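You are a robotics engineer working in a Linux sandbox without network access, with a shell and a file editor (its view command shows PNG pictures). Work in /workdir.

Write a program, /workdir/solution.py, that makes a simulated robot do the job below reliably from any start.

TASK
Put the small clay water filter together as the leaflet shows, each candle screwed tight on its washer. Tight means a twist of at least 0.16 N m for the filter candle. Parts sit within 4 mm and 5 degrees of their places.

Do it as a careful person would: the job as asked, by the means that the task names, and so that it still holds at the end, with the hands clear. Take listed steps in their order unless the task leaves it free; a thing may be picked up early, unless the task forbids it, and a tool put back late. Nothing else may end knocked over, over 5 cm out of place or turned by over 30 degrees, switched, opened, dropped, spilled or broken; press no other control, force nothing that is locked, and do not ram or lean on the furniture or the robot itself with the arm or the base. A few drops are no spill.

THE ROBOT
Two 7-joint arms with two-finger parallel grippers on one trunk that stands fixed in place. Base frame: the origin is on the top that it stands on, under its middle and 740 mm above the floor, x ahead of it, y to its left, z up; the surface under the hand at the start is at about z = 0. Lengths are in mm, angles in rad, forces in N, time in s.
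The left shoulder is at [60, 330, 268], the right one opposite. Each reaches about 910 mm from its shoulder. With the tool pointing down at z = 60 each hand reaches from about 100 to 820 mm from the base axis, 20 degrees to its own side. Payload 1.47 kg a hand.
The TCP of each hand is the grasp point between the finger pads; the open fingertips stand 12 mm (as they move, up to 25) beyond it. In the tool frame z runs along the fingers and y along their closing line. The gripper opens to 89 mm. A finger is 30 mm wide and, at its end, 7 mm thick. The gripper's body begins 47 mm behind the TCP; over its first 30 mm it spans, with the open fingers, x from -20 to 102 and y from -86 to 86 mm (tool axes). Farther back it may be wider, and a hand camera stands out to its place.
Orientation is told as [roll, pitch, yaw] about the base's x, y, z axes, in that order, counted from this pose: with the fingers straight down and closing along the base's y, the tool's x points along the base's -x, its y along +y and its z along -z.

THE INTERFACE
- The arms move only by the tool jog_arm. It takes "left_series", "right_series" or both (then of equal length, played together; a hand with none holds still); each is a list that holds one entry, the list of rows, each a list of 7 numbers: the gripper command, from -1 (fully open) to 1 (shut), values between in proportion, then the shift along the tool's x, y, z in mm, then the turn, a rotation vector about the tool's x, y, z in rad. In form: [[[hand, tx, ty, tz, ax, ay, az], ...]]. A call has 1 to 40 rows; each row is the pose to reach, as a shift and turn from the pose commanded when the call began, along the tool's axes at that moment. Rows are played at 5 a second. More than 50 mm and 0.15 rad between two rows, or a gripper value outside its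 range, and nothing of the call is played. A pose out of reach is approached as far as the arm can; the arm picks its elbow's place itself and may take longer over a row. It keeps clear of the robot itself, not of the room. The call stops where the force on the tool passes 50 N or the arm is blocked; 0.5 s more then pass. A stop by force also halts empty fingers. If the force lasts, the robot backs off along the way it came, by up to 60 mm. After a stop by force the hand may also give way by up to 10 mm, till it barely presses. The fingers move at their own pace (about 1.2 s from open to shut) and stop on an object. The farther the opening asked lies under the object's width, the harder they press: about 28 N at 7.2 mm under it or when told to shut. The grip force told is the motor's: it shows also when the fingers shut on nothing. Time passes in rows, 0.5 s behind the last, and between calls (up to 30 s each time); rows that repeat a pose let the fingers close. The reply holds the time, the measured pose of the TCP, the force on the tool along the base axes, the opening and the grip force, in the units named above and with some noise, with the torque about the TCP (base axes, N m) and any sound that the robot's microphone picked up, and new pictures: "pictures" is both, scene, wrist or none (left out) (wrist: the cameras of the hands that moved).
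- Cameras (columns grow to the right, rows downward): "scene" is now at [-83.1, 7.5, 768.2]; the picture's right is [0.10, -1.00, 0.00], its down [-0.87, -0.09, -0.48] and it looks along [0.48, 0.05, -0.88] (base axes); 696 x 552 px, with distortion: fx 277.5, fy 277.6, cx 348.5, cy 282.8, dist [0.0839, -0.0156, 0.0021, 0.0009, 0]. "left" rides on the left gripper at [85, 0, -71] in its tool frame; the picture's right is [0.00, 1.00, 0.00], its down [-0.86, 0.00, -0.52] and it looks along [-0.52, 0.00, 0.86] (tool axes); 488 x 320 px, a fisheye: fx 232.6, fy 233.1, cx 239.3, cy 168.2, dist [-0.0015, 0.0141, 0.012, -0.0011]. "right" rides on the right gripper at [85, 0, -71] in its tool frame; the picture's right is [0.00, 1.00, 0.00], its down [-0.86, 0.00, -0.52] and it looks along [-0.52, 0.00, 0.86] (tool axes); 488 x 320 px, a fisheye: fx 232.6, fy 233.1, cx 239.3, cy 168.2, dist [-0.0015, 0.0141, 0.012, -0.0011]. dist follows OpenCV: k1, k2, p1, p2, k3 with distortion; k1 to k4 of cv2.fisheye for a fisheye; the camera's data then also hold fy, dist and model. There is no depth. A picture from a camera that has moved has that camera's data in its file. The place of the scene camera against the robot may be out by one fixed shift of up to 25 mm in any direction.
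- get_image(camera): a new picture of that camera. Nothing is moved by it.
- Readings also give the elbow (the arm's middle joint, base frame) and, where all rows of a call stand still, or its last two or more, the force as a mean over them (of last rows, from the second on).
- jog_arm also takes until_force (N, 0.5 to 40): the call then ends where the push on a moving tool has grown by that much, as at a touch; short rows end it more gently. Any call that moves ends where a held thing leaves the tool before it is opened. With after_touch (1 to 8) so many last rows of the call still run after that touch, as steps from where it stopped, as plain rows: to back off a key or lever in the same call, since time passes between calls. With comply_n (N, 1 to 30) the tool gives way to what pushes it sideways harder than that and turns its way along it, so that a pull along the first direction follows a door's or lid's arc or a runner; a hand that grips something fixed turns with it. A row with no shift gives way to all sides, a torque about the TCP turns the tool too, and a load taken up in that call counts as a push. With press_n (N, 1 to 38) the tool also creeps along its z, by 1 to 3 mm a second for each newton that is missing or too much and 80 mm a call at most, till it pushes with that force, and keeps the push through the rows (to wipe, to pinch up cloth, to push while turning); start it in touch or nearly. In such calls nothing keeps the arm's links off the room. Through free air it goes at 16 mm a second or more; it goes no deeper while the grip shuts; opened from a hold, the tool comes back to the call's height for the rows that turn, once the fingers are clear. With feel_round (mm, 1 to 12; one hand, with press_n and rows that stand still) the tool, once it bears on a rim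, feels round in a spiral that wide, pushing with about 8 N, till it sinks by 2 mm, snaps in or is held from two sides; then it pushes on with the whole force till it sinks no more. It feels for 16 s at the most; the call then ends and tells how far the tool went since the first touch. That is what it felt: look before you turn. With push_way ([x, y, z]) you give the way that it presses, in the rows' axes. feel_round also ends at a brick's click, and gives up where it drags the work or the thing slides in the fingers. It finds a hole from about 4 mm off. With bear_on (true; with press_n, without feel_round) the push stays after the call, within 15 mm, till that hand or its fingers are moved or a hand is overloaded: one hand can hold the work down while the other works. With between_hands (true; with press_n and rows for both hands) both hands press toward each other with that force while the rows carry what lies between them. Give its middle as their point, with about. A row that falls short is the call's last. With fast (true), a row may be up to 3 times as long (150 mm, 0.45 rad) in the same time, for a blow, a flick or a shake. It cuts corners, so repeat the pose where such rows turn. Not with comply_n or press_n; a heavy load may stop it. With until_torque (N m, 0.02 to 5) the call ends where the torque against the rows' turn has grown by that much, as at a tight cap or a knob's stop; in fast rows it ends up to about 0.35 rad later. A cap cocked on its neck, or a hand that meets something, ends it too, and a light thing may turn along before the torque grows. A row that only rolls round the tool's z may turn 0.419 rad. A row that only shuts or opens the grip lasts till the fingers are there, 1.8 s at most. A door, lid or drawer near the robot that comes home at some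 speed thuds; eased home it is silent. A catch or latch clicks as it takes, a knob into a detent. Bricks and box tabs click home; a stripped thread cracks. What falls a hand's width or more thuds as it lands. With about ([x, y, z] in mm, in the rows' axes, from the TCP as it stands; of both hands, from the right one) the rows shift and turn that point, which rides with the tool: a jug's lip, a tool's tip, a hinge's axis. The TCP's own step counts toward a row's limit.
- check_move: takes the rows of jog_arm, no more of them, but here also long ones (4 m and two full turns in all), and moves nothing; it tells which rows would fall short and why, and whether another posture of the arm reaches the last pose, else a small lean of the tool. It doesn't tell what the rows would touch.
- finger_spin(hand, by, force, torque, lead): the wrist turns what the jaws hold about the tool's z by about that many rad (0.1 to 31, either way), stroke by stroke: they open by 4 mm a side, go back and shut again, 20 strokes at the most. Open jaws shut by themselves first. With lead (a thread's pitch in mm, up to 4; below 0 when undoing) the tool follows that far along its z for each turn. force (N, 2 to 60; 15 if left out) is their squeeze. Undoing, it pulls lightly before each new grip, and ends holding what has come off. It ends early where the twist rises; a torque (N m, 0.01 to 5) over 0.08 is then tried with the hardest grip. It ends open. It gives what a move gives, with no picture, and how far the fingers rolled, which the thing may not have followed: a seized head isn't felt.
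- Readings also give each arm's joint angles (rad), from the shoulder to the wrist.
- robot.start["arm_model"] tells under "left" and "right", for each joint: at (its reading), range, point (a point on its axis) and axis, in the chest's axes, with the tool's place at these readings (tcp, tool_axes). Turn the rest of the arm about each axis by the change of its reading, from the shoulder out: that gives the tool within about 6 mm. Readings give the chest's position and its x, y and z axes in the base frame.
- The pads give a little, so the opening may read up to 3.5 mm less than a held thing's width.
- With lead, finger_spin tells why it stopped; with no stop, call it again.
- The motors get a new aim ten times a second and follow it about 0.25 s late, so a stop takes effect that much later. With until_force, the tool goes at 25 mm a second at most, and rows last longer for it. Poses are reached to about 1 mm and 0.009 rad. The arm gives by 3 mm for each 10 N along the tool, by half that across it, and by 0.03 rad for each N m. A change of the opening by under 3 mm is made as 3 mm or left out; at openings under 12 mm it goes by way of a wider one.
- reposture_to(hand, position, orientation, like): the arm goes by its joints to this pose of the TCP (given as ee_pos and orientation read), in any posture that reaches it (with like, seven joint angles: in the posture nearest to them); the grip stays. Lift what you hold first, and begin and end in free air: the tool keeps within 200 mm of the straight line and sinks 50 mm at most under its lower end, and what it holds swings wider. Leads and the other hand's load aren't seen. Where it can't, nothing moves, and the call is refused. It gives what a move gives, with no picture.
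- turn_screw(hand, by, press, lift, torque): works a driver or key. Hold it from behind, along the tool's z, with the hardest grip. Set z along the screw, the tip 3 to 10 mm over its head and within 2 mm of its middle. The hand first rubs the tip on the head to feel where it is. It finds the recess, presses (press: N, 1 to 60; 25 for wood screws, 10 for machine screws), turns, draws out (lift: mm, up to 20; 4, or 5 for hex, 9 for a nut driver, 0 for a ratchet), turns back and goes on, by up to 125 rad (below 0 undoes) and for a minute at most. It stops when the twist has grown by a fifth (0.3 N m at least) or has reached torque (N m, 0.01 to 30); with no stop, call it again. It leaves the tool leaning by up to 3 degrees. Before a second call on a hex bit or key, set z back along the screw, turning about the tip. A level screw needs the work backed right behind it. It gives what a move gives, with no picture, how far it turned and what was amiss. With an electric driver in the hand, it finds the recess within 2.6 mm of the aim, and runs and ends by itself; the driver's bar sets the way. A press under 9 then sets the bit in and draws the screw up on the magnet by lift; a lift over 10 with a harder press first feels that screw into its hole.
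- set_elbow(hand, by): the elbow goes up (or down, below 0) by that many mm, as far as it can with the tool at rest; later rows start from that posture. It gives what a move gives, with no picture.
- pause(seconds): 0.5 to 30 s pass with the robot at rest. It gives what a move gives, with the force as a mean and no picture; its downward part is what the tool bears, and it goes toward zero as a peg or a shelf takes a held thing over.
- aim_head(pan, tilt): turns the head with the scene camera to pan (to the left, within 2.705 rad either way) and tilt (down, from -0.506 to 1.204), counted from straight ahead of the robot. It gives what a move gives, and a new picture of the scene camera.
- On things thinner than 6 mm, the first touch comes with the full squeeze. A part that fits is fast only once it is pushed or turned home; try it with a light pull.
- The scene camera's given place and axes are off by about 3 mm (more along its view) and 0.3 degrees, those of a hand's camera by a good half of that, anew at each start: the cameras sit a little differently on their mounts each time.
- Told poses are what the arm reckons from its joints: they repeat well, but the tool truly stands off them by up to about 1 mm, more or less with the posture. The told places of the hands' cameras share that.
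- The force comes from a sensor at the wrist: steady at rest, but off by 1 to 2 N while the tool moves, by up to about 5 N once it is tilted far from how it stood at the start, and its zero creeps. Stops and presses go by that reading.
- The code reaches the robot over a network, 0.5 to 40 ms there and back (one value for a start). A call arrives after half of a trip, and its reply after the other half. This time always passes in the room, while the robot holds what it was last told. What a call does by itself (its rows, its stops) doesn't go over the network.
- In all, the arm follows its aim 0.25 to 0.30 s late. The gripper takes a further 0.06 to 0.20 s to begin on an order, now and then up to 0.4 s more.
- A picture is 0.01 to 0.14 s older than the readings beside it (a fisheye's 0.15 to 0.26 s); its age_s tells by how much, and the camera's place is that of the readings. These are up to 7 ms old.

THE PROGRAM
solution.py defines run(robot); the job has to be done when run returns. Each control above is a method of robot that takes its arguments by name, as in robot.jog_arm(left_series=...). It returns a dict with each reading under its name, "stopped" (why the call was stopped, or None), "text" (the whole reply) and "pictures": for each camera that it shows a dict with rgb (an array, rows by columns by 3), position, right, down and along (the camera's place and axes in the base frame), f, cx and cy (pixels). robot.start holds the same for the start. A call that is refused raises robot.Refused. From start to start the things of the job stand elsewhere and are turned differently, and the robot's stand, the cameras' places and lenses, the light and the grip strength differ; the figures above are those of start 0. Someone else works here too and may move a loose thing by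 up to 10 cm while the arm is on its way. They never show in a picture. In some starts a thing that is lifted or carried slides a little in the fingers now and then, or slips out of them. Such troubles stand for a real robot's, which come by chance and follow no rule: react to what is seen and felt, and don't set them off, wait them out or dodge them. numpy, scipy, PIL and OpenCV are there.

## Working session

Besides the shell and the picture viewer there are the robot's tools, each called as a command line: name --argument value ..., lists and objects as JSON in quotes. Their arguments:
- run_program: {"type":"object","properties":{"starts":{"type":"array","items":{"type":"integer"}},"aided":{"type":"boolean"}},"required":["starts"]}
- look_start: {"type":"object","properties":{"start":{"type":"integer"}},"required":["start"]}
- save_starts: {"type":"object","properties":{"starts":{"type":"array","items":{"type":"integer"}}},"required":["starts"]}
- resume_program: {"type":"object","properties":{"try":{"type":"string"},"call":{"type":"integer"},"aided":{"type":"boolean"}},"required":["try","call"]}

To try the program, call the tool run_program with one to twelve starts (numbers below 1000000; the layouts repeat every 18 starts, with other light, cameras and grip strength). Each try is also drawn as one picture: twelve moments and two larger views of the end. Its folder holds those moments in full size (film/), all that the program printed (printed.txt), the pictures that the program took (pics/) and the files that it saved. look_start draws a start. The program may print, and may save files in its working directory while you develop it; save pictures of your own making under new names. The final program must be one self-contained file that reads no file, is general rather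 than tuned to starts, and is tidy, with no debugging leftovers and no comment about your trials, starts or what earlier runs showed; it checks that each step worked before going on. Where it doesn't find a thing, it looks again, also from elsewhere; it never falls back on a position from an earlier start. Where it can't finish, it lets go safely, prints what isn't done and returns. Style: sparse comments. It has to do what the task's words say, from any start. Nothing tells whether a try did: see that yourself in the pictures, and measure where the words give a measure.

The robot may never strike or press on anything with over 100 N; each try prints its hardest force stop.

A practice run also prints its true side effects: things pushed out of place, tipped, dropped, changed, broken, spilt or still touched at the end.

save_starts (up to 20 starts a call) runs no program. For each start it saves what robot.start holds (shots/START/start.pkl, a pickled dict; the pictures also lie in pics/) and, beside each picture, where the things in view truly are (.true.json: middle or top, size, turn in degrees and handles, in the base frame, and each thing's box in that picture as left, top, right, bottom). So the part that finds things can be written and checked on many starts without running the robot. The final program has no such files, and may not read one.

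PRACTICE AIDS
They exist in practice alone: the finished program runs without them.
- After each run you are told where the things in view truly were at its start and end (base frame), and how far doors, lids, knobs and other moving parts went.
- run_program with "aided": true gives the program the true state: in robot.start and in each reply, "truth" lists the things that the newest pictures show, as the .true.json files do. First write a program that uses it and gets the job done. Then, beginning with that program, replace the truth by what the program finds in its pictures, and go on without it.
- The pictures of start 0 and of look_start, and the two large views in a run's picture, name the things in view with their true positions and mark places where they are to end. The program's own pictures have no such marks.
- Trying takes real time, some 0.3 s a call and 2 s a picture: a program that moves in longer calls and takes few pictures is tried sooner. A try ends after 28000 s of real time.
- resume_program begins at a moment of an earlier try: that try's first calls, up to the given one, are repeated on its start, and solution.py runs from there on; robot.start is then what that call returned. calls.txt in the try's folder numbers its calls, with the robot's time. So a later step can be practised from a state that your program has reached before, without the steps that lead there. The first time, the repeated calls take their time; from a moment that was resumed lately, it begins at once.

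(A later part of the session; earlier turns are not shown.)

```bash
cd /workdir && cat src/d_cell.py
```

```text
# ---------------------------------------------------------------- finding, taking and putting down

COUNTS = {"lower pot": 1, "upper pot": 1, "lid": 1, "plate": 1, "ring": 1, "washer": 3, "candle": 3}
RACK_TOP = 19.0

Grip = collections.namedtuple("Grip", "radius height lean opening squeeze width release")
GRIPS = {
    "plate": Grip(82.0, 39.5, 0.0, 28, 0, 4.5, 24),
    "washer": Grip(0.0, 22.0, 0.0, 48, 31, 33.5, 46),
    "candle": Grip(0.0, 80.0, 0.0, 57, 0, 44, 56),
    "ring": Grip(73.8, 23.5, 0.0, 32, 4, 11.5, 22),
    "upper pot": Grip(78.6, 110.0, 0.16, 40, 0, 9.5, 26),
    "lid": Grip(0.0, 52.0, 0.0, 56, 0, 31.5, 50),
}


def axial_grasps(thing, board):
    """Grasps along a thing's axis, round its middle or across its wall: TCP positions, tool axes and costs."""
    grip, frame = GRIPS[thing.kind], swing(UP, thing.axis) if thing.tilt > 3 else np.eye(3)
    sways = (0, 0.18, -0.18, 0.35, -0.35) if thing.kind == "washer" else (0,)
    around, flip, sway = np.transpose(list(itertools.product(fan(24), (-1, 1) if grip.radius else (1,), sways)))
    out, lift = heading(around + bearing(board.axes[0])), grip.height - thing.height / 2
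    square = frame @ turn(np.cross(out, UP) * grip.lean) @ turn((bearing(out) + flip * np.pi / 2)[:, None] * UP) @ FINGERS_DOWN
    R = square @ turn(sway[:, None] * [0, 1, 0])
    p = thing.middle + (out * grip.radius + UP * lift) @ frame.T + lift * (square - R)[:, :, 2] + 20 * sway[:, None] * R[:, :, 0]
    # The washers' slat and the ring's sticks run along the board.
    beside_rack = {"washer": np.cos(around), "ring": np.sin(2 * around)}.get(thing.kind, 0 * around)
    return p, R, 12 * np.abs(beside_rack) + 3 * np.abs(sway)


def candle_grasps(candle):
    """Grasps across a candle; the cheap ones are near its blue end and leave the white end to the other hand."""
    tilt, yaw, flip, height = np.transpose(list(itertools.product(np.radians(np.arange(0.1, 50, 6.2)), fan(24), (1, -1), (30, 45, 62))))
    z = heading(yaw + bearing(candle.axis)) * np.sin(tilt)[:, None] - UP * np.cos(tilt)[:, None]
    y = unit(np.cross(z, candle.axis)) * flip[:, None]
    x, slant = np.cross(y, z), degrees_between(z, -candle.axis)
    height = np.clip(height, np.interp(slant, [0, 35, 70], [69, 55, 25]), np.interp(slant, [110, 145, 180], [66, 35, 22]))
    # The fingertips go this far past the candle's axis without touching what it lies on.
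    past = np.minimum(12.4, (20 - 35.5 * np.abs(y[:, 2]) - 15 * np.abs(x[:, 2])) / -z[:, 2])
    p = candle.p + height[:, None] * candle.axis + (past - fingertip(44))[:, None] * z
    cost = np.degrees(tilt) / 15 + 6 * np.abs(y[:, 2]) + 0.5 * (x @ candle.axis < 0)
    cost += np.where(passable(height, slant), np.maximum(0, 85 - slant) / 10, 7)
    keep = past > 4
    return p[keep], np.stack([x, y, z], -1)[keep], cost[keep]


def passable(height, slant):
    """Whether a candle gripped at that height, that many degrees off its axis, leaves room for the other hand."""
    return (height < 37) & (slant > 68)


def resting(kind, spot):
    """The ways that such a thing can rest with its middle over the spot."""
    upright = Thing(kind, spot)
    if kind != "candle":
        return [upright]
    lying = [Thing(kind, spot + UP * upright.radius - way * upright.height / 2, swing(UP, way)) for way in heading(fan(12))]
    return [upright, Thing(kind, spot + UP * upright.height, FINGERS_DOWN)] + lying


def pinch(thing, pose):
    """The middle of where the pads bear on a held thing."""
    grip = GRIPS[thing.kind]
    return pose[0] + pose[1][:, 2] * (fingertip(grip.width) + grip.height - thing.height) / 2


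def in_jaws(expected, pose):
    """A prior for a held thing: it may sag and pivot between the pads, but hardly moves otherwise."""
    spot, closing = pinch(expected, pose), pose[1][:, 1]
    local, axis = expected.R.T @ (spot - expected.p), expected.axis.copy()
    ways = np.array([unit(np.cross(closing, UP)), closing, UP])
    play, tilt = ([0.6, 1, 2], 0.09) if expected.kind == "washer" else ([1.2, 1, 4], 0.03)

    def prior(thing):
        return np.r_[ways @ (thing.p + thing.R @ local - spot) / play, (thing.axis - axis) / tilt]
    return prior


class Cell:
    """The robot, what it knows of the things before it, and how it takes and puts down any of them."""

    def __init__(self, robot):
        self.robot, self.reply = robot, robot.start
        self.board = self.leaflet = self.tap = self.anchor = self.screwer = None
        self.things, self.mounted, self.studs_seen, self.snags, self.vacant = [], [], [], [], []
        self.arms = [Arm(self, hand) for hand in HANDS]

    def the(self, kind):
        return next(t for t in self.things if t.kind == kind)

    def loose(self, kind):
        return [t for t in self.things if t.kind == kind and t not in self.mounted]

    def standing(self):
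        """Everything that isn't in a hand."""
        found = [t for t in self.things if all(t is not arm.held for arm in self.arms)]
        if self.tap is not None:
            pot = self.the("lower pot")
            found.append(Balls([pot.p + self.tap * r + UP * h for r, h in ((100, 45), (122, 45), (122, 66), (140, 70))], 20))
        return found + [self.leaflet] * bool(self.leaflet)

    def obstacles(self):
        return self.standing() + [self.board] * bool(self.board)

    def occluders(self, thing):
        return [o for o in self.standing() if o is not thing] + [a.carried for a in self.arms if a.held not in (None, thing)]

    def neighbours(self, thing, within):
        """The large loose things near this one, the nearest first."""
        gaps = {o: o.gap(thing.skin()).min() - o.height / 3 for kind in ("upper pot", "lid", "plate") for o in self.loose(kind)}
        return sorted((o for o in gaps if o is not thing and gaps[o] < within), key=gaps.get)

    def nearer(self, thing):
        return min(self.arms, key=lambda arm: arm.distance(thing))

    def use(self, arm):
        arm.other.park()
        return arm

    # ---- looking

    def area(self, centre=None, radius=800):
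        def cells(step):
            spots = grid(self.board.centre if centre is None else centre, radius, step)
            return spots[self.board.inset(spots) > -260]
        return cells

    def levels(self, kind, astray=False):
        """The heights that such a thing may rest at."""
        levels = {RACK_TOP - 2 if kind in ("washer", "ring") else BOARD_TOP}
        if astray or kind == "candle":
            levels |= {0.0, BOARD_TOP}
        if astray and self.mounted:
            levels.add(self.the("plate").at(PLATE_FLOOR)[2])
        return levels

    def sweep(self, stations, distance=430):
        """Pictures of these places on and round the board, each by the nearer arm."""
        views = []
        for arm in self.arms[::-1]:
            for spot in stations:
                if norm(arm.chain.shoulder - spot) < 60 + min(norm(a.chain.shoulder - spot) for a in self.arms):
                    with contextlib.suppress(Blocked):
                        views.append(self.use(arm).view(spot + 60 * heading(fan(4)), distance))
        return views

    def find_missing(self, views, kinds):
        for kind in kinds:
            missing = COUNTS[kind] - sum(t.kind == kind for t in self.things)
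            if missing:
                known = self.standing() + [arm.chain.pedestal for arm in self.arms]
                levels = self.levels(kind, astray=bool(self.vacant))
                self.things += detect(kind, missing, views, self.area(), levels, known, self.vacant)

    def lacks(self, kinds):
        return [kind for kind in kinds if sum(t.kind == kind for t in self.things) < COUNTS[kind]]

    def hunt(self, kinds):
        """Looks all over the board and round it till nothing of these kinds is missing."""
        for across, distance in ((0, 430), (-170, 340), (170, 340), (-280, 400), (280, 400)):
            if self.lacks(kinds):
                stations = [self.board.point(along, across) for along in range(-440, 600, 200)]
                self.find_missing(self.sweep(stations, distance), kinds)
        if self.lacks(kinds):
            raise Failed(f"can't find the {self.lacks(kinds)[0]}")

    def survey(self):
        for arm in self.arms:
            arm.park()
        views = [View(self.robot.get_image(camera="scene")["pictures"]["scene"])]
        for pan in (0.5, -0.5, None):
            self.board = find_board(views)
            if self.board or pan is None:
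                break
            views.append(View(self.robot.aim_head(pan=pan, tilt=1.0)["pictures"]["scene"]))
        if not self.board:
            raise Failed("can't find the board")
        self.leaflet = find_leaflet(views, self.board)
        views = self.sweep([self.board.point(along, 0) for along in (-330, -110, 110, 330, 520)])
        self.board = find_board(views) or self.board
        self.leaflet = find_leaflet(views, self.board) or self.leaflet
        large = ["lower pot", "upper pot", "lid", "plate"]
        self.find_missing(views, large)
        self.hunt(large)
        self.tap = find_tap(self.the("lower pot"), views)
        for arm in self.arms[::-1]:
            thing = max(self.the("plate"), self.the("lid"), key=lambda t: t.p[1] * arm.chain.shoulder[1])
            self.observe(self.use(arm), thing)
            self.calibrate(arm, thing, self.board.level(thing.p))
        for thing in self.things:
            self.measure(thing, [v for v in views if norm(v.camera()[0] - thing.middle) < 560], loosely=True)
        self.find_missing(views, COUNTS)
        for thing in self.things:
            self.settle(thing)

    def settle(self, thing):
        """Takes a thing that seems to rest nearly flat on the table, the board or its rack to do so exactly."""
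        levels = np.array([self.board.level(thing.middle)] + [RACK_TOP] * (thing.kind in ("washer", "ring")))
        lying = abs(thing.axis[2]) < 0.7
        axis = unit(flat(thing.axis)) if lying else UP * np.sign(thing.axis[2])
        errors = thing.middle[2] - levels - (thing.radius if lying else thing.height / 2)
        error = errors[np.abs(errors).argmin()]
        if abs(error) < 4 and degrees_between(axis, thing.axis) < (2.5 if lying else 5):
            thing.p, thing.R = thing.middle - UP * error - axis * thing.height / 2, swing(thing.axis, axis) @ thing.R

    def calibrate(self, arm, thing, level):
        """Finds how the hand's camera truly sits, from pictures all round a thing that lies flat at that level."""
        facing, before = bearing(thing.p - arm.chain.shoulder) + np.pi, arm.mount
        views = [arm.view(thing.skin(), distance, slant, (), self.occluders(thing), facing + way + np.array([-0.25, 0, 0.25]))
                 for way, distance, slant in ((2.3, 200, 25), (0.8, 300, 15), (-0.8, 200, 25), (-2.3, 300, 15))]
        trial = Thing(thing.kind, flat(thing.p) + UP * level, turn(UP * bearing(thing.R[:, 0])))
        prior = near(trial, 30, 0.5, 0.3)
        if self.match(trial, thing, views, prior, calibrate=True) < 0.75:
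            arm.mount = before
            raise Failed(f"can't check the {arm.hand} camera on the {thing.kind}")
        self.shift(thing, trial)

    def match(self, trial, thing, views, prior, calibrate=False):
        """Fits a copy of the thing to the views."""
        occluders = self.occluders(thing)
        if thing.kind != "plate":
            return fit(trial, views, prior, occluders, (16, 9, 5, 3, 2), calibrate=calibrate)
        free = [i for i, stud in enumerate(thing.studs) if all(t.gap(stud) > 0 for t in self.mounted if t.kind == "candle")]
        quality, self.studs_seen = fit_plate(trial, views, prior, occluders, free, calibrate)
        return quality

    def measure(self, thing, views, loosely=False):
        """Updates the thing from the views; tells whether they show it about where it was."""
        trial = thing.copy()
        prior = near(thing, 30, 6, 5 if thing.kind == "candle" else 3) if loosely else near(thing, 30, 0.7, 0.4)
        if not views or self.match(trial, thing, views, prior) < 0.6 or likeness(trial, views, self.occluders(thing)) < 0.4:
            return False
        if thing in self.mounted:
            trial = Thing(thing.kind, flat(trial.middle) + UP * thing.p[2], turn(UP * bearing(trial.R[:, 0])))
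        self.shift(thing, trial)
        return True

    def confirm(self, thing, views):
        return self.measure(thing, views) or self.measure(thing, views, loosely=True)

    def shift(self, thing, to):
        """Takes note of a thing's new pose; what is mounted on the plate goes with it."""
        for rider in self.mounted if thing.kind == "plate" else ():
            if rider.radius < 30:
                moved = rider.seen_from((thing.p, thing.R)).carried_to((to.p, to.R))
                rider.p, rider.R = moved.p, moved.R
        thing.p, thing.R = to.p.copy(), to.R.copy()

    def picture(self, arm, thing, slant=0.0, unlike=()):
        return arm.view(thing.skin(), 165 + 1.1 * thing.radius, slant, unlike, self.occluders(thing))

    def observe(self, arm, thing):
        """Looks at the thing, and for it if it isn't where it was; returns the views that show it."""
        views = [self.picture(arm, thing)]
        if self.confirm(thing, views):
            return views
        views = [arm.view(thing.middle + 90 * heading(fan(6)), 340)]
        views.append(arm.view(thing.middle + 90 * heading(fan(6)), 340, 20, views))
        levels = self.levels(thing.kind, astray=True)
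        for found in detect(thing.kind, 1, views, self.area(thing.middle, 220), levels, self.occluders(thing)):
            self.shift(thing, found)
            views = [self.picture(arm, thing)]
            if self.measure(thing, views, loosely=True):
                self.settle(thing)
                return views
        raise Lost(thing)

    def check_round(self, thing, view):
        """Takes note if the view shows that something near the thing has been moved."""
        for other in self.neighbours(thing, 140):
            occluders, trial = self.occluders(other), other.copy()
            if visible(view, other.skin(), occluders).mean() < 0.4:
                continue
            if fit(trial, [view], near(other, 30, 0.7, 0.4), occluders) > 0.6:
                found = [trial]
            else:
                found = detect(other.kind, 1, [view], self.area(other.middle, 130), [self.board.level(other.p)], occluders)
            if found and norm(found[0].middle - other.middle) > 6:
                self.shift(other, Thing(other.kind, found[0].p, swing(other.axis, found[0].axis) @ other.R))

    def check_load(self, arm, needed=True):
        """Measures how the thing lies in the hand; returns the view."""
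        view, thing = arm.look(), arm.held
        self.check_grip(arm)
        pivot, R = pinch(thing, arm.pose), arm.pose[1]
        taken = arm.taken.carried_to(arm.pose).seen_from((pivot, R))
        slides = [(0, 0, 0), (0, 8, 0), (0, 0, 0.25), (0, 0, -0.25), (8, 0, 0), (-8, 0, 0), (0, 15, 0), (0, 0, 0.55), (0, 0, -0.55)]
        best, good = (0.0, None), 0.48 if thing.kind == "candle" else 0.6
        for x, z, pitch in slides:
            trial = taken.carried_to((pivot + R @ [x, 0, z], R @ turn([0, pitch, 0])))
            quality = fit(trial, [view], in_jaws(trial, arm.pose), self.occluders(thing), (14, 8, 5, 3, 2))
            if quality > best[0] + 0.15:
                best = quality, trial
            if best[0] > good:
                break
        if best[0] > 0.75 * good:
            arm.load = best[1].seen_from(arm.pose)
        elif needed:
            raise Askew(f"can't make out the {thing.kind} in the hand")
        return view

    def check_grip(self, arm):
        if arm.held and not arm.grips(GRIPS[arm.held.kind].width):
            thing, below = arm.held, flat(arm.carried.middle)
            self.shift(thing, Thing(thing.kind, below + UP * self.board.level(below)))
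            arm.hold(None)
            raise Failed(f"the {thing.kind} slipped out of the hand")

    # ---- handling

    def plan_grasp(self, arm, thing):
        """The best free grasp, with the posture to approach it from and the opening."""
        across = thing.kind == "candle" and thing.tilt > 25
        if thing.tilt > 40 and not across:
            raise Failed(f"the {thing.kind} has fallen over")
        p, R, cost = candle_grasps(thing) if across else axial_grasps(thing, self.board)
        grip = GRIPS[thing.kind]
        for opening in (grip.opening, (grip.opening + grip.width) / 2):
            with contextlib.suppress(Blocked):
                i, q = arm.approach(p, R, cost, -75 * R[:, :, 2], opening)
                return p[i], R[i], q, opening
        raise Blocked(f"the {arm.hand} hand can't get at the {thing.kind}")

    def pick(self, arm, thing):
        arm.set_opening(self.plan_grasp(arm, thing)[3])
        views = self.observe(arm, thing)
        for _ in range(3):
            self.check_round(thing, views[-1])
            p, R, q, opening = self.plan_grasp(arm, thing)
            arm.set_opening(opening)
            arm.travel(q)
            planned = thing.copy()
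            views.append(arm.look())
            self.check_round(thing, views[-1])
            if not self.confirm(thing, views):
                views = self.observe(arm, thing)
            elif norm(thing.middle - planned.middle) < 5 and degrees_between(thing.axis, planned.axis) < 5:
                break
        else:
            raise Failed(f"the {thing.kind} won't stay put")
        self.settle(thing)
        correction = swing(planned.axis, thing.axis)
        p, R = thing.middle + correction @ (p - planned.middle), correction @ R
        arm.line(p - 45 * R[:, 2], R, settle=0)
        self.grasp(arm, thing, p, R)
        arm.hold(thing)
        arm.ease_out()
        arm.rise()
        self.check_grip(arm)

    def grasp(self, arm, thing, p, R):
        """Goes the last way to the thing and shuts on it."""
        grip, opening = GRIPS[thing.kind], arm.opening
        if not arm.line(p, R, step=5, until_force=4):
            short = norm(arm.pose[0] - p)
            arm.shift(-R[:, 2] * (1.5 if short < 5 else 50))
            if short >= 5:
                raise Failed(f"the hand met something on its way to the {thing.kind}")
        arm.set_opening(grip.squeeze)
        if not arm.grips(grip.width) or arm.width > grip.width + 3.5:
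            arm.set_opening(opening)
            arm.shift(-50 * R[:, 2])
            raise Failed(f"the grasp missed the {thing.kind}")

    def hand_over(self, giver):
        """Passes a candle to the other hand, which takes it by its white end; returns that arm."""
        taker, candle, wide = self.use(giver).other, giver.held, 66
        axis = unit(UP + unit(taker.chain.shoulder - giver.chain.shoulder))
        spots = [Thing("candle", (x, y, 270), swing(UP, axis)) for x in (360, 440) for y in (-40, 40)]
        p, R, _ = self.holding(giver, spots, fan(24))
        giver.go(p, R, degrees_between(R[:, :, 2], -UP) / 10)
        self.check_load(giver, needed=False)
        taker.set_opening(wide)
        p, R, cost = axial_grasps(giver.carried, self.board)
        i, q = taker.approach(p, R, cost + 2 * (1 - np.abs(R[:, :, 1] @ giver.pose[1][:, 1])), -60 * R[:, :, 2], wide)
        taker.travel(q)
        self.grasp(taker, candle, p[i], R[i])
        taker.hold(candle, giver.carried)
        giver.hold(None)
        giver.set_opening(wide)
        giver.shift(-60 * giver.aim[1][:, 2], step=15)
        self.check_grip(taker)
        return self.use(taker)

    @staticmethod
    def holding(arm, seats, spins):
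        """The tool poses that put the load in each of the seats, turned about its axis by each of the spins."""
        index = np.repeat(np.arange(len(seats)), len(spins))
        R = np.vstack([seat.R @ turn(spins[:, None] * UP) @ arm.load.R.T for seat in seats])
        return np.array([seat.p for seat in seats])[index] - R @ arm.load.p, R, index

    def hover(self, arm, seats, rise, spins=fan(24), cost=0.0, q_cost=None):
        """Carries the load to that high over the best of the seats, ready to go down; returns that seat."""
        p, R, index = self.holding(arm, seats, spins)
        lean = degrees_between(R[:, :, 2], -UP)
        keep = np.flatnonzero(lean < lean.min() + 25)
        cost = np.broadcast_to(cost, len(seats))[index] + lean / 15
        lift = UP * (3 + arm.protrusion(R[keep])[:, None])
        i, q = arm.approach(p[keep] + lift, R[keep], cost[keep], UP * rise - lift, GRIPS[arm.load.kind].release, q_cost)
        arm.travel(q)
        return seats[index[keep[i]]]

    def align(self, arm, seat, height, tolerance=0.6):
        """Holds the load that high over the seat, with their axes alike."""
        R = swing(arm.carried.axis, seat.axis) @ arm.pose[1]
        if not arm.line(seat.p + UP * height - R @ arm.load.p, R, step=5, until_force=5):
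            arm.shift(UP * 10)
            raise Failed(f"the {seat.kind} met something on its way down")
        arm.trim(arm.load.p, seat.p, tolerance)

    def lower(self, arm, seat, enough, forces=(3, 3), beyond=3.0):
        """Lowers the load till it bears; tells whether it is then less than enough over the seat."""
        for force in forces:
            arm.shift(UP * (seat.p[2] - beyond - arm.carried.p[2]), step=1 if force < 3 else 2, until_force=force)
            self.check_grip(arm)
            if arm.carried.p[2] - seat.p[2] < enough:
                return True
        return False

    def let_go(self, arm, back=45):
        thing = arm.held
        self.shift(thing, arm.carried)
        arm.hold(None)
        arm.set_opening(GRIPS[thing.kind].release)
        arm.shift(-back * arm.aim[1][:, 2], step=15)
        if arm.room(arm.q)[0] < 15:
            arm.rise(0)

    def set_aside(self, arm, away_from=None):
        """Puts the load down on a free part of the board."""
        thing = arm.held
        reach = max(thing.radius, thing.height / 2)
        spots = grid(self.board.centre, 460, 15) + UP * BOARD_TOP
        gap, far = self.elbow_room(spots) - reach, [norm(flat(spots - a.chain.shoulder), axis=1) for a in self.arms]
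        cost = np.maximum(0, 50 - gap) / 10 + np.maximum(0, np.abs(np.subtract(far, 430)) - 120).sum(0) / 40
        cost += np.maximum(0, 70 - self.board.inset(spots)) / 20
        if away_from:
            cost += np.maximum(0, 150 + reach - away_from.gap(spots)) / 8
        best = peaks(spots, np.where((gap > 8) & (self.board.inset(spots) > reach), 100 - cost, 0), 40, 12)
        if not best:
            raise Blocked(f"no room to put the {thing.kind} down")
        seats, costs = zip(*[(seat, cost[i]) for i in best for seat in resting(thing.kind, spots[i])])
        seat = self.hover(arm, seats, 60, cost=costs)
        self.snags.append(seat.middle * [1, 1, 0] + UP * BOARD_TOP)
        self.check_load(arm, needed=False)
        tips = arm.protrusion(arm.aim[1])
        self.align(arm, seat, 10 + tips, 3)
        if not self.lower(arm, seat, 9 + tips, beyond=12):
            arm.shift(UP * 20)
            raise Failed(f"the {thing.kind} came down on something")
        self.snags.pop()
        self.let_go(arm, 60)
        self.settle(thing)

    def elbow_room(self, spots):
        """How far places on the board are from other things, and from the room that a hand needs at a washer."""
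        gaps = [o.gap(spots + UP * h) for o in self.standing() for h in (10, 50, 90)]
        gaps += [norm(flat(spots - t.p), axis=-1) - (50 if t.kind == "washer" else t.radius)
                 for t in self.standing() if isinstance(t, Thing)]
        return np.min(gaps + [norm(spots - snag, axis=-1) for snag in self.snags], 0)
```

```bash
cd /workdir && cat src/c_motion.py
```

```text
# ---------------------------------------------------------------- motion

SAFE_HEIGHT = 185.0


class Arm:
    """One arm: where it is, what it holds, and collision-checked ways of moving it."""

    def __init__(self, cell, hand):
        self.cell, self.robot, self.hand = cell, cell.robot, hand
        self.chain = Chain(cell.robot.start, hand)
        self.aim = self.goal = self.pose
        self.opening, self.shunned = FULL_OPEN, []
        self.held = self.load = self.taken = None
        self.burden = 0.0
        self.mount = np.zeros(6)
        (eye, axes), (p, R) = camera_pose(cell.robot.start["pictures"][hand]), self.pose
        self.eye, self.eye_axes, self.sight = R.T @ (eye - p), R.T @ axes, R.T @ axes[:, 2]

    def reading(self, name):
        return np.array(self.cell.reply[f"{self.hand}_{name}"], float)

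    @property
    def pose(self):
        return self.reading("ee_pos"), Rotation.from_euler("xyz", self.reading("orientation")).as_matrix() @ FINGERS_DOWN

    @property
    def q(self):
        return self.reading("joint angles")

    @property
    def width(self):
        return float(self.reading("gripper_width"))

    @property
    def carried(self):
        return self.load.carried_to(self.pose)

    def hold(self, thing, where=None):
        """Takes note of what is in the hand, and where it was as the fingers shut."""
        self.held, self.load = thing, thing and (where or thing).seen_from(self.pose)
        self.taken = thing and self.load.copy()

    def grips(self, width):
        return self.width > width - 3.5 and self.reading("grasp_force") > 1.2

    def distance(self, thing):
        return norm(flat(thing.middle - self.chain.shoulder))

    def spheres(self):
        centres, radii = hand_spheres(self.width)
        skin = self.load.skin() if self.load else np.zeros((0, 3))
        return np.vstack([centres, skin]), np.r_[radii, np.zeros(len(skin))]

    def protrusion(self, R):
        """How far the fingertips stand below the load with the tool turned like that."""
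        centres, radii = finger_spheres(self.width)
        return np.maximum(0, (R[..., 2, :] @ self.load.skin().T).min(-1) - (R[..., 2, :] @ centres.T - radii).min(-1))

    @property
    def other(self):
        return next(arm for arm in self.cell.arms if arm is not self)

    def obstacles(self):
        other = self.other
        links, radii = other.chain.link_spheres(other.q)
        rival = [Balls(links[0], radii + 25), Balls(*placed(hand_spheres(other.width), *other.pose)), other.chain.pedestal]
        return self.cell.obstacles() + rival + [HEAD_POST] + ([other.carried] if other.held else [])

    def room(self, q):
        """The least gap between the whole arm and its surroundings, for each posture."""
        obstacles = self.obstacles()
        hand = placed(self.spheres(), *self.chain.forward(q)[:2])
        return np.minimum(clearance(hand, obstacles + [self.chain.pedestal]),
                          clearance(self.chain.link_spheres(q), obstacles))

    def follow(self, q, poses):
        """The postures that straight moves through the poses lead to, or None if they are out of reach."""
        start = tuple(x[0] for x in self.chain.forward(q)[:2])
        postures = [q]
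        for a, b in zip([start] + poses, poses):
            for p, R in between(a, b, 25, 0.15):
                q, reached = self.chain.solve(p, R, q, steps=8)
                if not (reached & self.chain.allowed(q, 0.05)).all():
                    return None
                postures.append(q[0])
        return np.array(postures)

    def play(self, poses, opening=None, **options):
        """Plays the poses as rows; tells whether they ran to their end."""
        if opening is not None:
            self.opening = opening
        grip = float(np.clip(1 - 2 * self.opening / FULL_OPEN, -1, 1))
        for first in range(0, len(poses), 40):
            p0, R0 = self.aim
            part = poses[first:first + 40]
            rows = [[grip, *(R0.T @ (p - p0)).tolist(), *rotvec(R0.T @ R).tolist()] for p, R in part]
            try:
                self.cell.reply = self.robot.jog_arm(**{f"{self.hand}_series": [rows]}, **options)
            except self.robot.Refused as refusal:
                raise Failed(f"the {self.hand} arm can't move so: {refusal}") from None
            if self.cell.reply["stopped"] or norm(self.pose[0] - part[-1][0]) > 6:
                self.aim = self.pose
                return False
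            self.aim = part[-1]
        return True

    def line(self, p, R=None, step=30.0, settle=1, **options):
        goal = np.array(p, float), self.aim[1] if R is None else R
        return self.play(between(self.aim, goal, step, min(0.14, step / 150)) + [goal] * settle, **options)

    def shift(self, delta, **options):
        return self.line(self.aim[0] + delta, **options)

    def set_opening(self, opening):
        if opening != self.opening:
            self.play([self.aim], opening)

    def trim(self, point, goal, tolerance=0.6):
        """Corrects by what a point of the tool falls short of its goal; a small detour frees the joints."""
        for _ in range(3):
            p, R = self.pose
            error = flat(goal - p - R @ point)
            if norm(error) < tolerance:
                break
            p, R = self.aim
            self.play([(p + error + [2, 0, 0], R), (p + error + [0, 2, 0], R)] + [(p + error, R)] * 2)

    def roll_room(self, sense, q=None):
        """How far the wrist can still roll, clockwise as seen from behind the tool for a positive sense."""
        q = self.q if q is None else q
        return 2.7 - sense * np.sign(self.chain.axis[6] @ self.chain.tool[:, 2]) * q[..., 6]

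    def twist(self, angle, pivot, pitch, step, **options):
        """Turns the tool clockwise round the vertical through the pivot, sinking as a thread of that pitch does."""
        p, R = self.aim
        pivot = pivot + p - self.pose[0] if pitch else p
        poses = [(pivot + turn(-UP * a) @ (p - pivot) - UP * a * pitch / (2 * np.pi), turn(-UP * a) @ R)
                 for a in np.linspace(0, angle, 1 + int(np.ceil(abs(angle) / step)))[1:]]
        return self.play(poses, **options)

    def weight(self):
        self.cell.reply = self.robot.pause(seconds=1.0)
        return -self.reading("contact_force")[2]

    def twisting(self):
        """The torque that resists a clockwise turn."""
        self.cell.reply = self.robot.pause(seconds=0.5)
        return self.reading("moment")[2]

    def ease_out(self):
        """Draws the load aside where something overhangs it."""
        (p, R), things = self.aim, self.cell.standing()
        asides = np.vstack([np.zeros(3)] + [reach * heading(fan(12)) for reach in (10, 20, 35)]) + UP * 3
        ways = [asides / 2 + UP * 1.5] + [asides + UP * height for height in (0, 15, 30, 50, 75)]
        gaps = np.min([clearance(placed(self.spheres(), p + way, R), things) for way in ways], 0)
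        best = (np.minimum(gaps, 3) - norm(asides, axis=1) / 12).argmax()
        if best and self.follow(self.q, [(p + asides[best], R)]) is not None:
            self.play([(p + UP * 3, R)] + between((p + UP * 3, R), (p + asides[best], R), 5), until_force=5)

    def rise(self, least=30):
        """Straight up, till the hand and its load are clear."""
        p, R = self.aim
        q, best = self.q, (-np.inf, 0)
        for height in range(10, 220, 10):
            path = self.follow(q, [(p + UP * height, R)])
            if path is None:
                break
            q = path[-1]
            best = max(best, (min(self.room(q)[0], 20) + min(0, height - least) * 10 - height / 100, height))
            if height >= least and best[0] > 15:
                break
        if not self.shift(UP * best[1], step=20):
            self.cell.check_grip(self)
            raise Failed(f"the {self.hand} hand was stopped going up")

    def route(self, goal, margin):
        """Postures on a free way to the goal, by way of raised ones where needed; None if there is no way."""
        start = self.q
        stops = [start + (goal - start) * k for k in (0, 0.5, 1)]
        nodes = [start, goal]
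        for q in stops:
            nodes += [q + [0, -lean, 0, 0, 0, lean * level, 0] for lean in (0.25, 0.55) for level in (0, 1)]
            nodes += [np.array([q[0], -0.3, 0, 1.75, 0, 1.55, q[6]]), np.array([q[0], -0.45, 0, 1.75, *q[4:]])]
            p, R = self.chain.forward(q)[:2]
            lifted, reached = self.chain.solve(p + np.outer([70, 150, 240, 320], UP), R, [q] * 4, fixed_swivel=True)
            nodes += list(lifted[reached])
        nodes = np.array(nodes)
        room = self.room(nodes)
        fit_to_use = (room > margin) & self.chain.allowed(nodes)
        if self.load and self.load.radius > 30:
            fit_to_use &= self.chain.forward(nodes)[1][:, 2, 2] < -0.97
        usable = {0, 1, *np.flatnonzero(fit_to_use).tolist()}
        height = self.chain.forward(nodes)[0][:, 2]
        toll = 0.3 + np.maximum(0, height - height[:2].max()) / 150 * bool(self.load)
        queue, done = [(0.0, 0.0, [0])], set()
        while queue:
            _, cost, way = heapq.heappop(queue)
            last = way[-1]
            if last in done:
                continue
            if len(way) > 1:
                before = way[-2]
                k = np.linspace(0, 1, 6 + int(np.abs(nodes[last] - nodes[before])[:4].max() * 30))
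                need = np.minimum(margin, np.minimum(room[before] + 60 * k, room[last] + 60 * (1 - k)) - 2)
                if (self.room(nodes[before] + k[:, None] * (nodes[last] - nodes[before])) < need).any():
                    continue
            if last == 1:
                return list(nodes[way[1:]])
            done.add(last)
            for i in usable - done:
                total = cost + norm(nodes[i] - nodes[last]) + toll[i]
                heapq.heappush(queue, (total + norm(nodes[i] - goal), total, way + [i]))
        return None

    def travel(self, goal):
        self.goal = tuple(x[0] for x in self.chain.forward(goal)[:2])
        stops = self.route(goal, 20) or self.route(goal, 12) or self.route(goal, 6)
        if not stops:
            raise Blocked(f"the {self.hand} arm finds no free way")
        for stop in stops:
            start = self.q
            pieces = int(np.ceil((np.abs(stop - start) / [1.1, 1.1, 1.1, 1.1, 1.6, 1.4, 4]).max() + 1e-6))
            for k in range(1, pieces + 1):
                self.reposture(start + (stop - start) * k / pieces)

    def reposture(self, q, halvings=2):
        """Goes straight to the posture; a way that the robot refuses is tried in halves."""
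        p, R = (x[0] for x in self.chain.forward(q)[:2])
        try:
            self.cell.reply = self.robot.reposture_to(
                hand=self.hand, position=p.tolist(), like=q.tolist(),
                orientation=Rotation.from_matrix(R @ FINGERS_DOWN).as_euler("xyz").tolist())
        except self.robot.Refused as refusal:
            if not halvings:
                raise Failed(f"the {self.hand} arm can't go there: {refusal}") from None
            self.reposture((self.q + q) / 2, halvings - 1)
            return self.reposture(q, halvings - 1)
        self.aim = p, R
        if self.cell.reply["stopped"] or norm(self.pose[0] - p) > 6:
            self.aim = self.pose
            self.cell.check_grip(self)
            raise Failed(f"the {self.hand} arm was stopped on its way")

    def choices(self, p, R, cost, margin, q_cost=None):
        """Free postures for the poses, as (index of the pose, joint angles), the cheap and near ones first."""
        for spot, axes in self.shunned:
            cost = cost + 5 * ((norm(p - spot, axis=1) < 40) & (np.sum(R * axes, (1, 2)) > 2.85))
        for swivels in ((0.0,), (-0.5, 0.5), (-1.0, 1.0)) if len(p) else ():
            index, q = self.chain.postures(p, R, swivels)
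            if len(q):
                room = self.room(q)
                total = cost[index] + 0.3 * norm(q - self.q, axis=1) + np.maximum(0, 30 - room) ** 2 / 120
                total += q_cost(q) if q_cost else 0
                yield from [(index[i], q[i]) for i in np.argsort(total) if room[i] > margin][:25]

    def go(self, p, R, cost, margin=15.0):
        """Goes to the best of the poses."""
        for _, q in self.choices(p, R, cost, margin):
            return self.travel(q)
        raise Blocked(f"the {self.hand} arm has no free posture there")

    def approach(self, p, R, cost, back, opening, q_cost=None):
        """The best of the poses that can be reached straight from back of it: its index and the posture back of it."""
        obstacles, hand = self.obstacles(), hand_spheres(opening)
        back = np.broadcast_to(back, p.shape)
        nearby = [o for o in obstacles if o.gap(p).min() < 300]
        gap = np.min([clearance(placed(hand, p + back * k + UP * 4, R), nearby) for k in (0, 0.2, 0.45, 0.7)], 0)
        in_reach = norm(p + back - 247 * R[:, :, 2] - self.chain.shoulder, axis=1) < 715
        cost = np.where(in_reach & (gap > 1.5), cost + np.maximum(0, 10 - gap) / 4, np.inf)
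        keep = np.argsort(cost)[:min(400, np.isfinite(cost).sum())]
        roomiest = 0.0, None
        for i, q in self.choices((p + back)[keep], R[keep], cost[keep], 4, q_cost):
            i = keep[i]
            path = self.follow(q, [(p[i], R[i]), (p[i] + UP * 40, R[i])])
            room = -1 if path is None else clearance(self.chain.link_spheres(path), obstacles).min()
            if room > roomiest[0] + 1:
                roomiest = room, (i, q)
            if room > 17:
                break
        if not roomiest[1]:
            raise Blocked(f"the {self.hand} hand has no free way in")
        return roomiest[1]

    def park(self):
        side = np.sign(self.chain.shoulder[1])
        ways = side * np.array([0.4, 0.2, 0.0])
        p = flat(self.chain.shoulder) + 240 * heading(ways) + UP * 440
        if norm(self.pose[0] - p, axis=1).min() > 30:
            self.go(p, np.array([down(way + np.pi) for way in ways]), np.arange(3.0))

    def look(self):
        self.cell.reply = self.robot.pause(seconds=0.5)
        return View(self.robot.get_image(camera=self.hand)["pictures"][self.hand], self)

    def view(self, points, distance, slant=0.0, unlike=(), occluders=(), yaws=fan(12)):
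        """A picture of the points from about that far, that many degrees from above, and from another side than unlike."""
        target = points.mean(0)
        tilts = (0,) if self.load and self.load.radius > 30 else (0, 0.27, 0.54) if slant < 30 else (-0.3, 0, 0.27)
        sides = (0, -0.55, 0.55) if self.load and self.load.radius > 30 else (0,)
        yaw, tilt, pitch, side, far = np.transpose(list(itertools.product(
            yaws, tilts, (-0.1, 0.08, 0.26, 0.42), sides, (0.85, 1, 1.3, 1.7))))
        R = turn(yaw[:, None] * UP) @ FINGERS_DOWN @ turn(tilt[:, None] * [0, 1, 0])
        ways = np.einsum("nij,njk,k->ni", R, turn(np.column_stack([side, pitch, 0 * side])), self.sight)
        eyes = target - ways * distance * far[:, None]
        p = eyes - R @ self.eye
        cost = np.abs(degrees_between(ways, -UP) - slant) / 15 + 3 * np.abs(pitch - 0.15) + np.abs(side) + 4 * np.abs(np.log(far))
        for view in unlike:
            cost += np.maximum(0, 25 + 0.7 * slant - degrees_between(ways, target - view.camera()[0])) / 6
        cost += np.maximum(0, SAFE_HEIGHT - p[:, 2]) / 5
        keep = np.argsort(cost)[:400]
        p, R, eyes, points = p[keep], R[keep], eyes[keep], points[::len(points) // 16 | 1]
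        local = (points - p[:, None]) @ R
        seen = in_sight(self.eye, local, [Balls(*finger_spheres(self.width))] + [self.load] * bool(self.load))
        seen &= in_sight(eyes[:, None], points + 0 * local, [o for o in occluders if o.gap(target) < 200])
        ray = unit(local - self.eye)
        seen &= (np.abs(ray @ np.cross([0, 1, 0], self.sight)) < 0.6) & (ray @ self.sight > 0.6)
        self.go(p, R, cost[keep] + 10 * (1 - seen.mean(1)), 20)
        return self.look()
```

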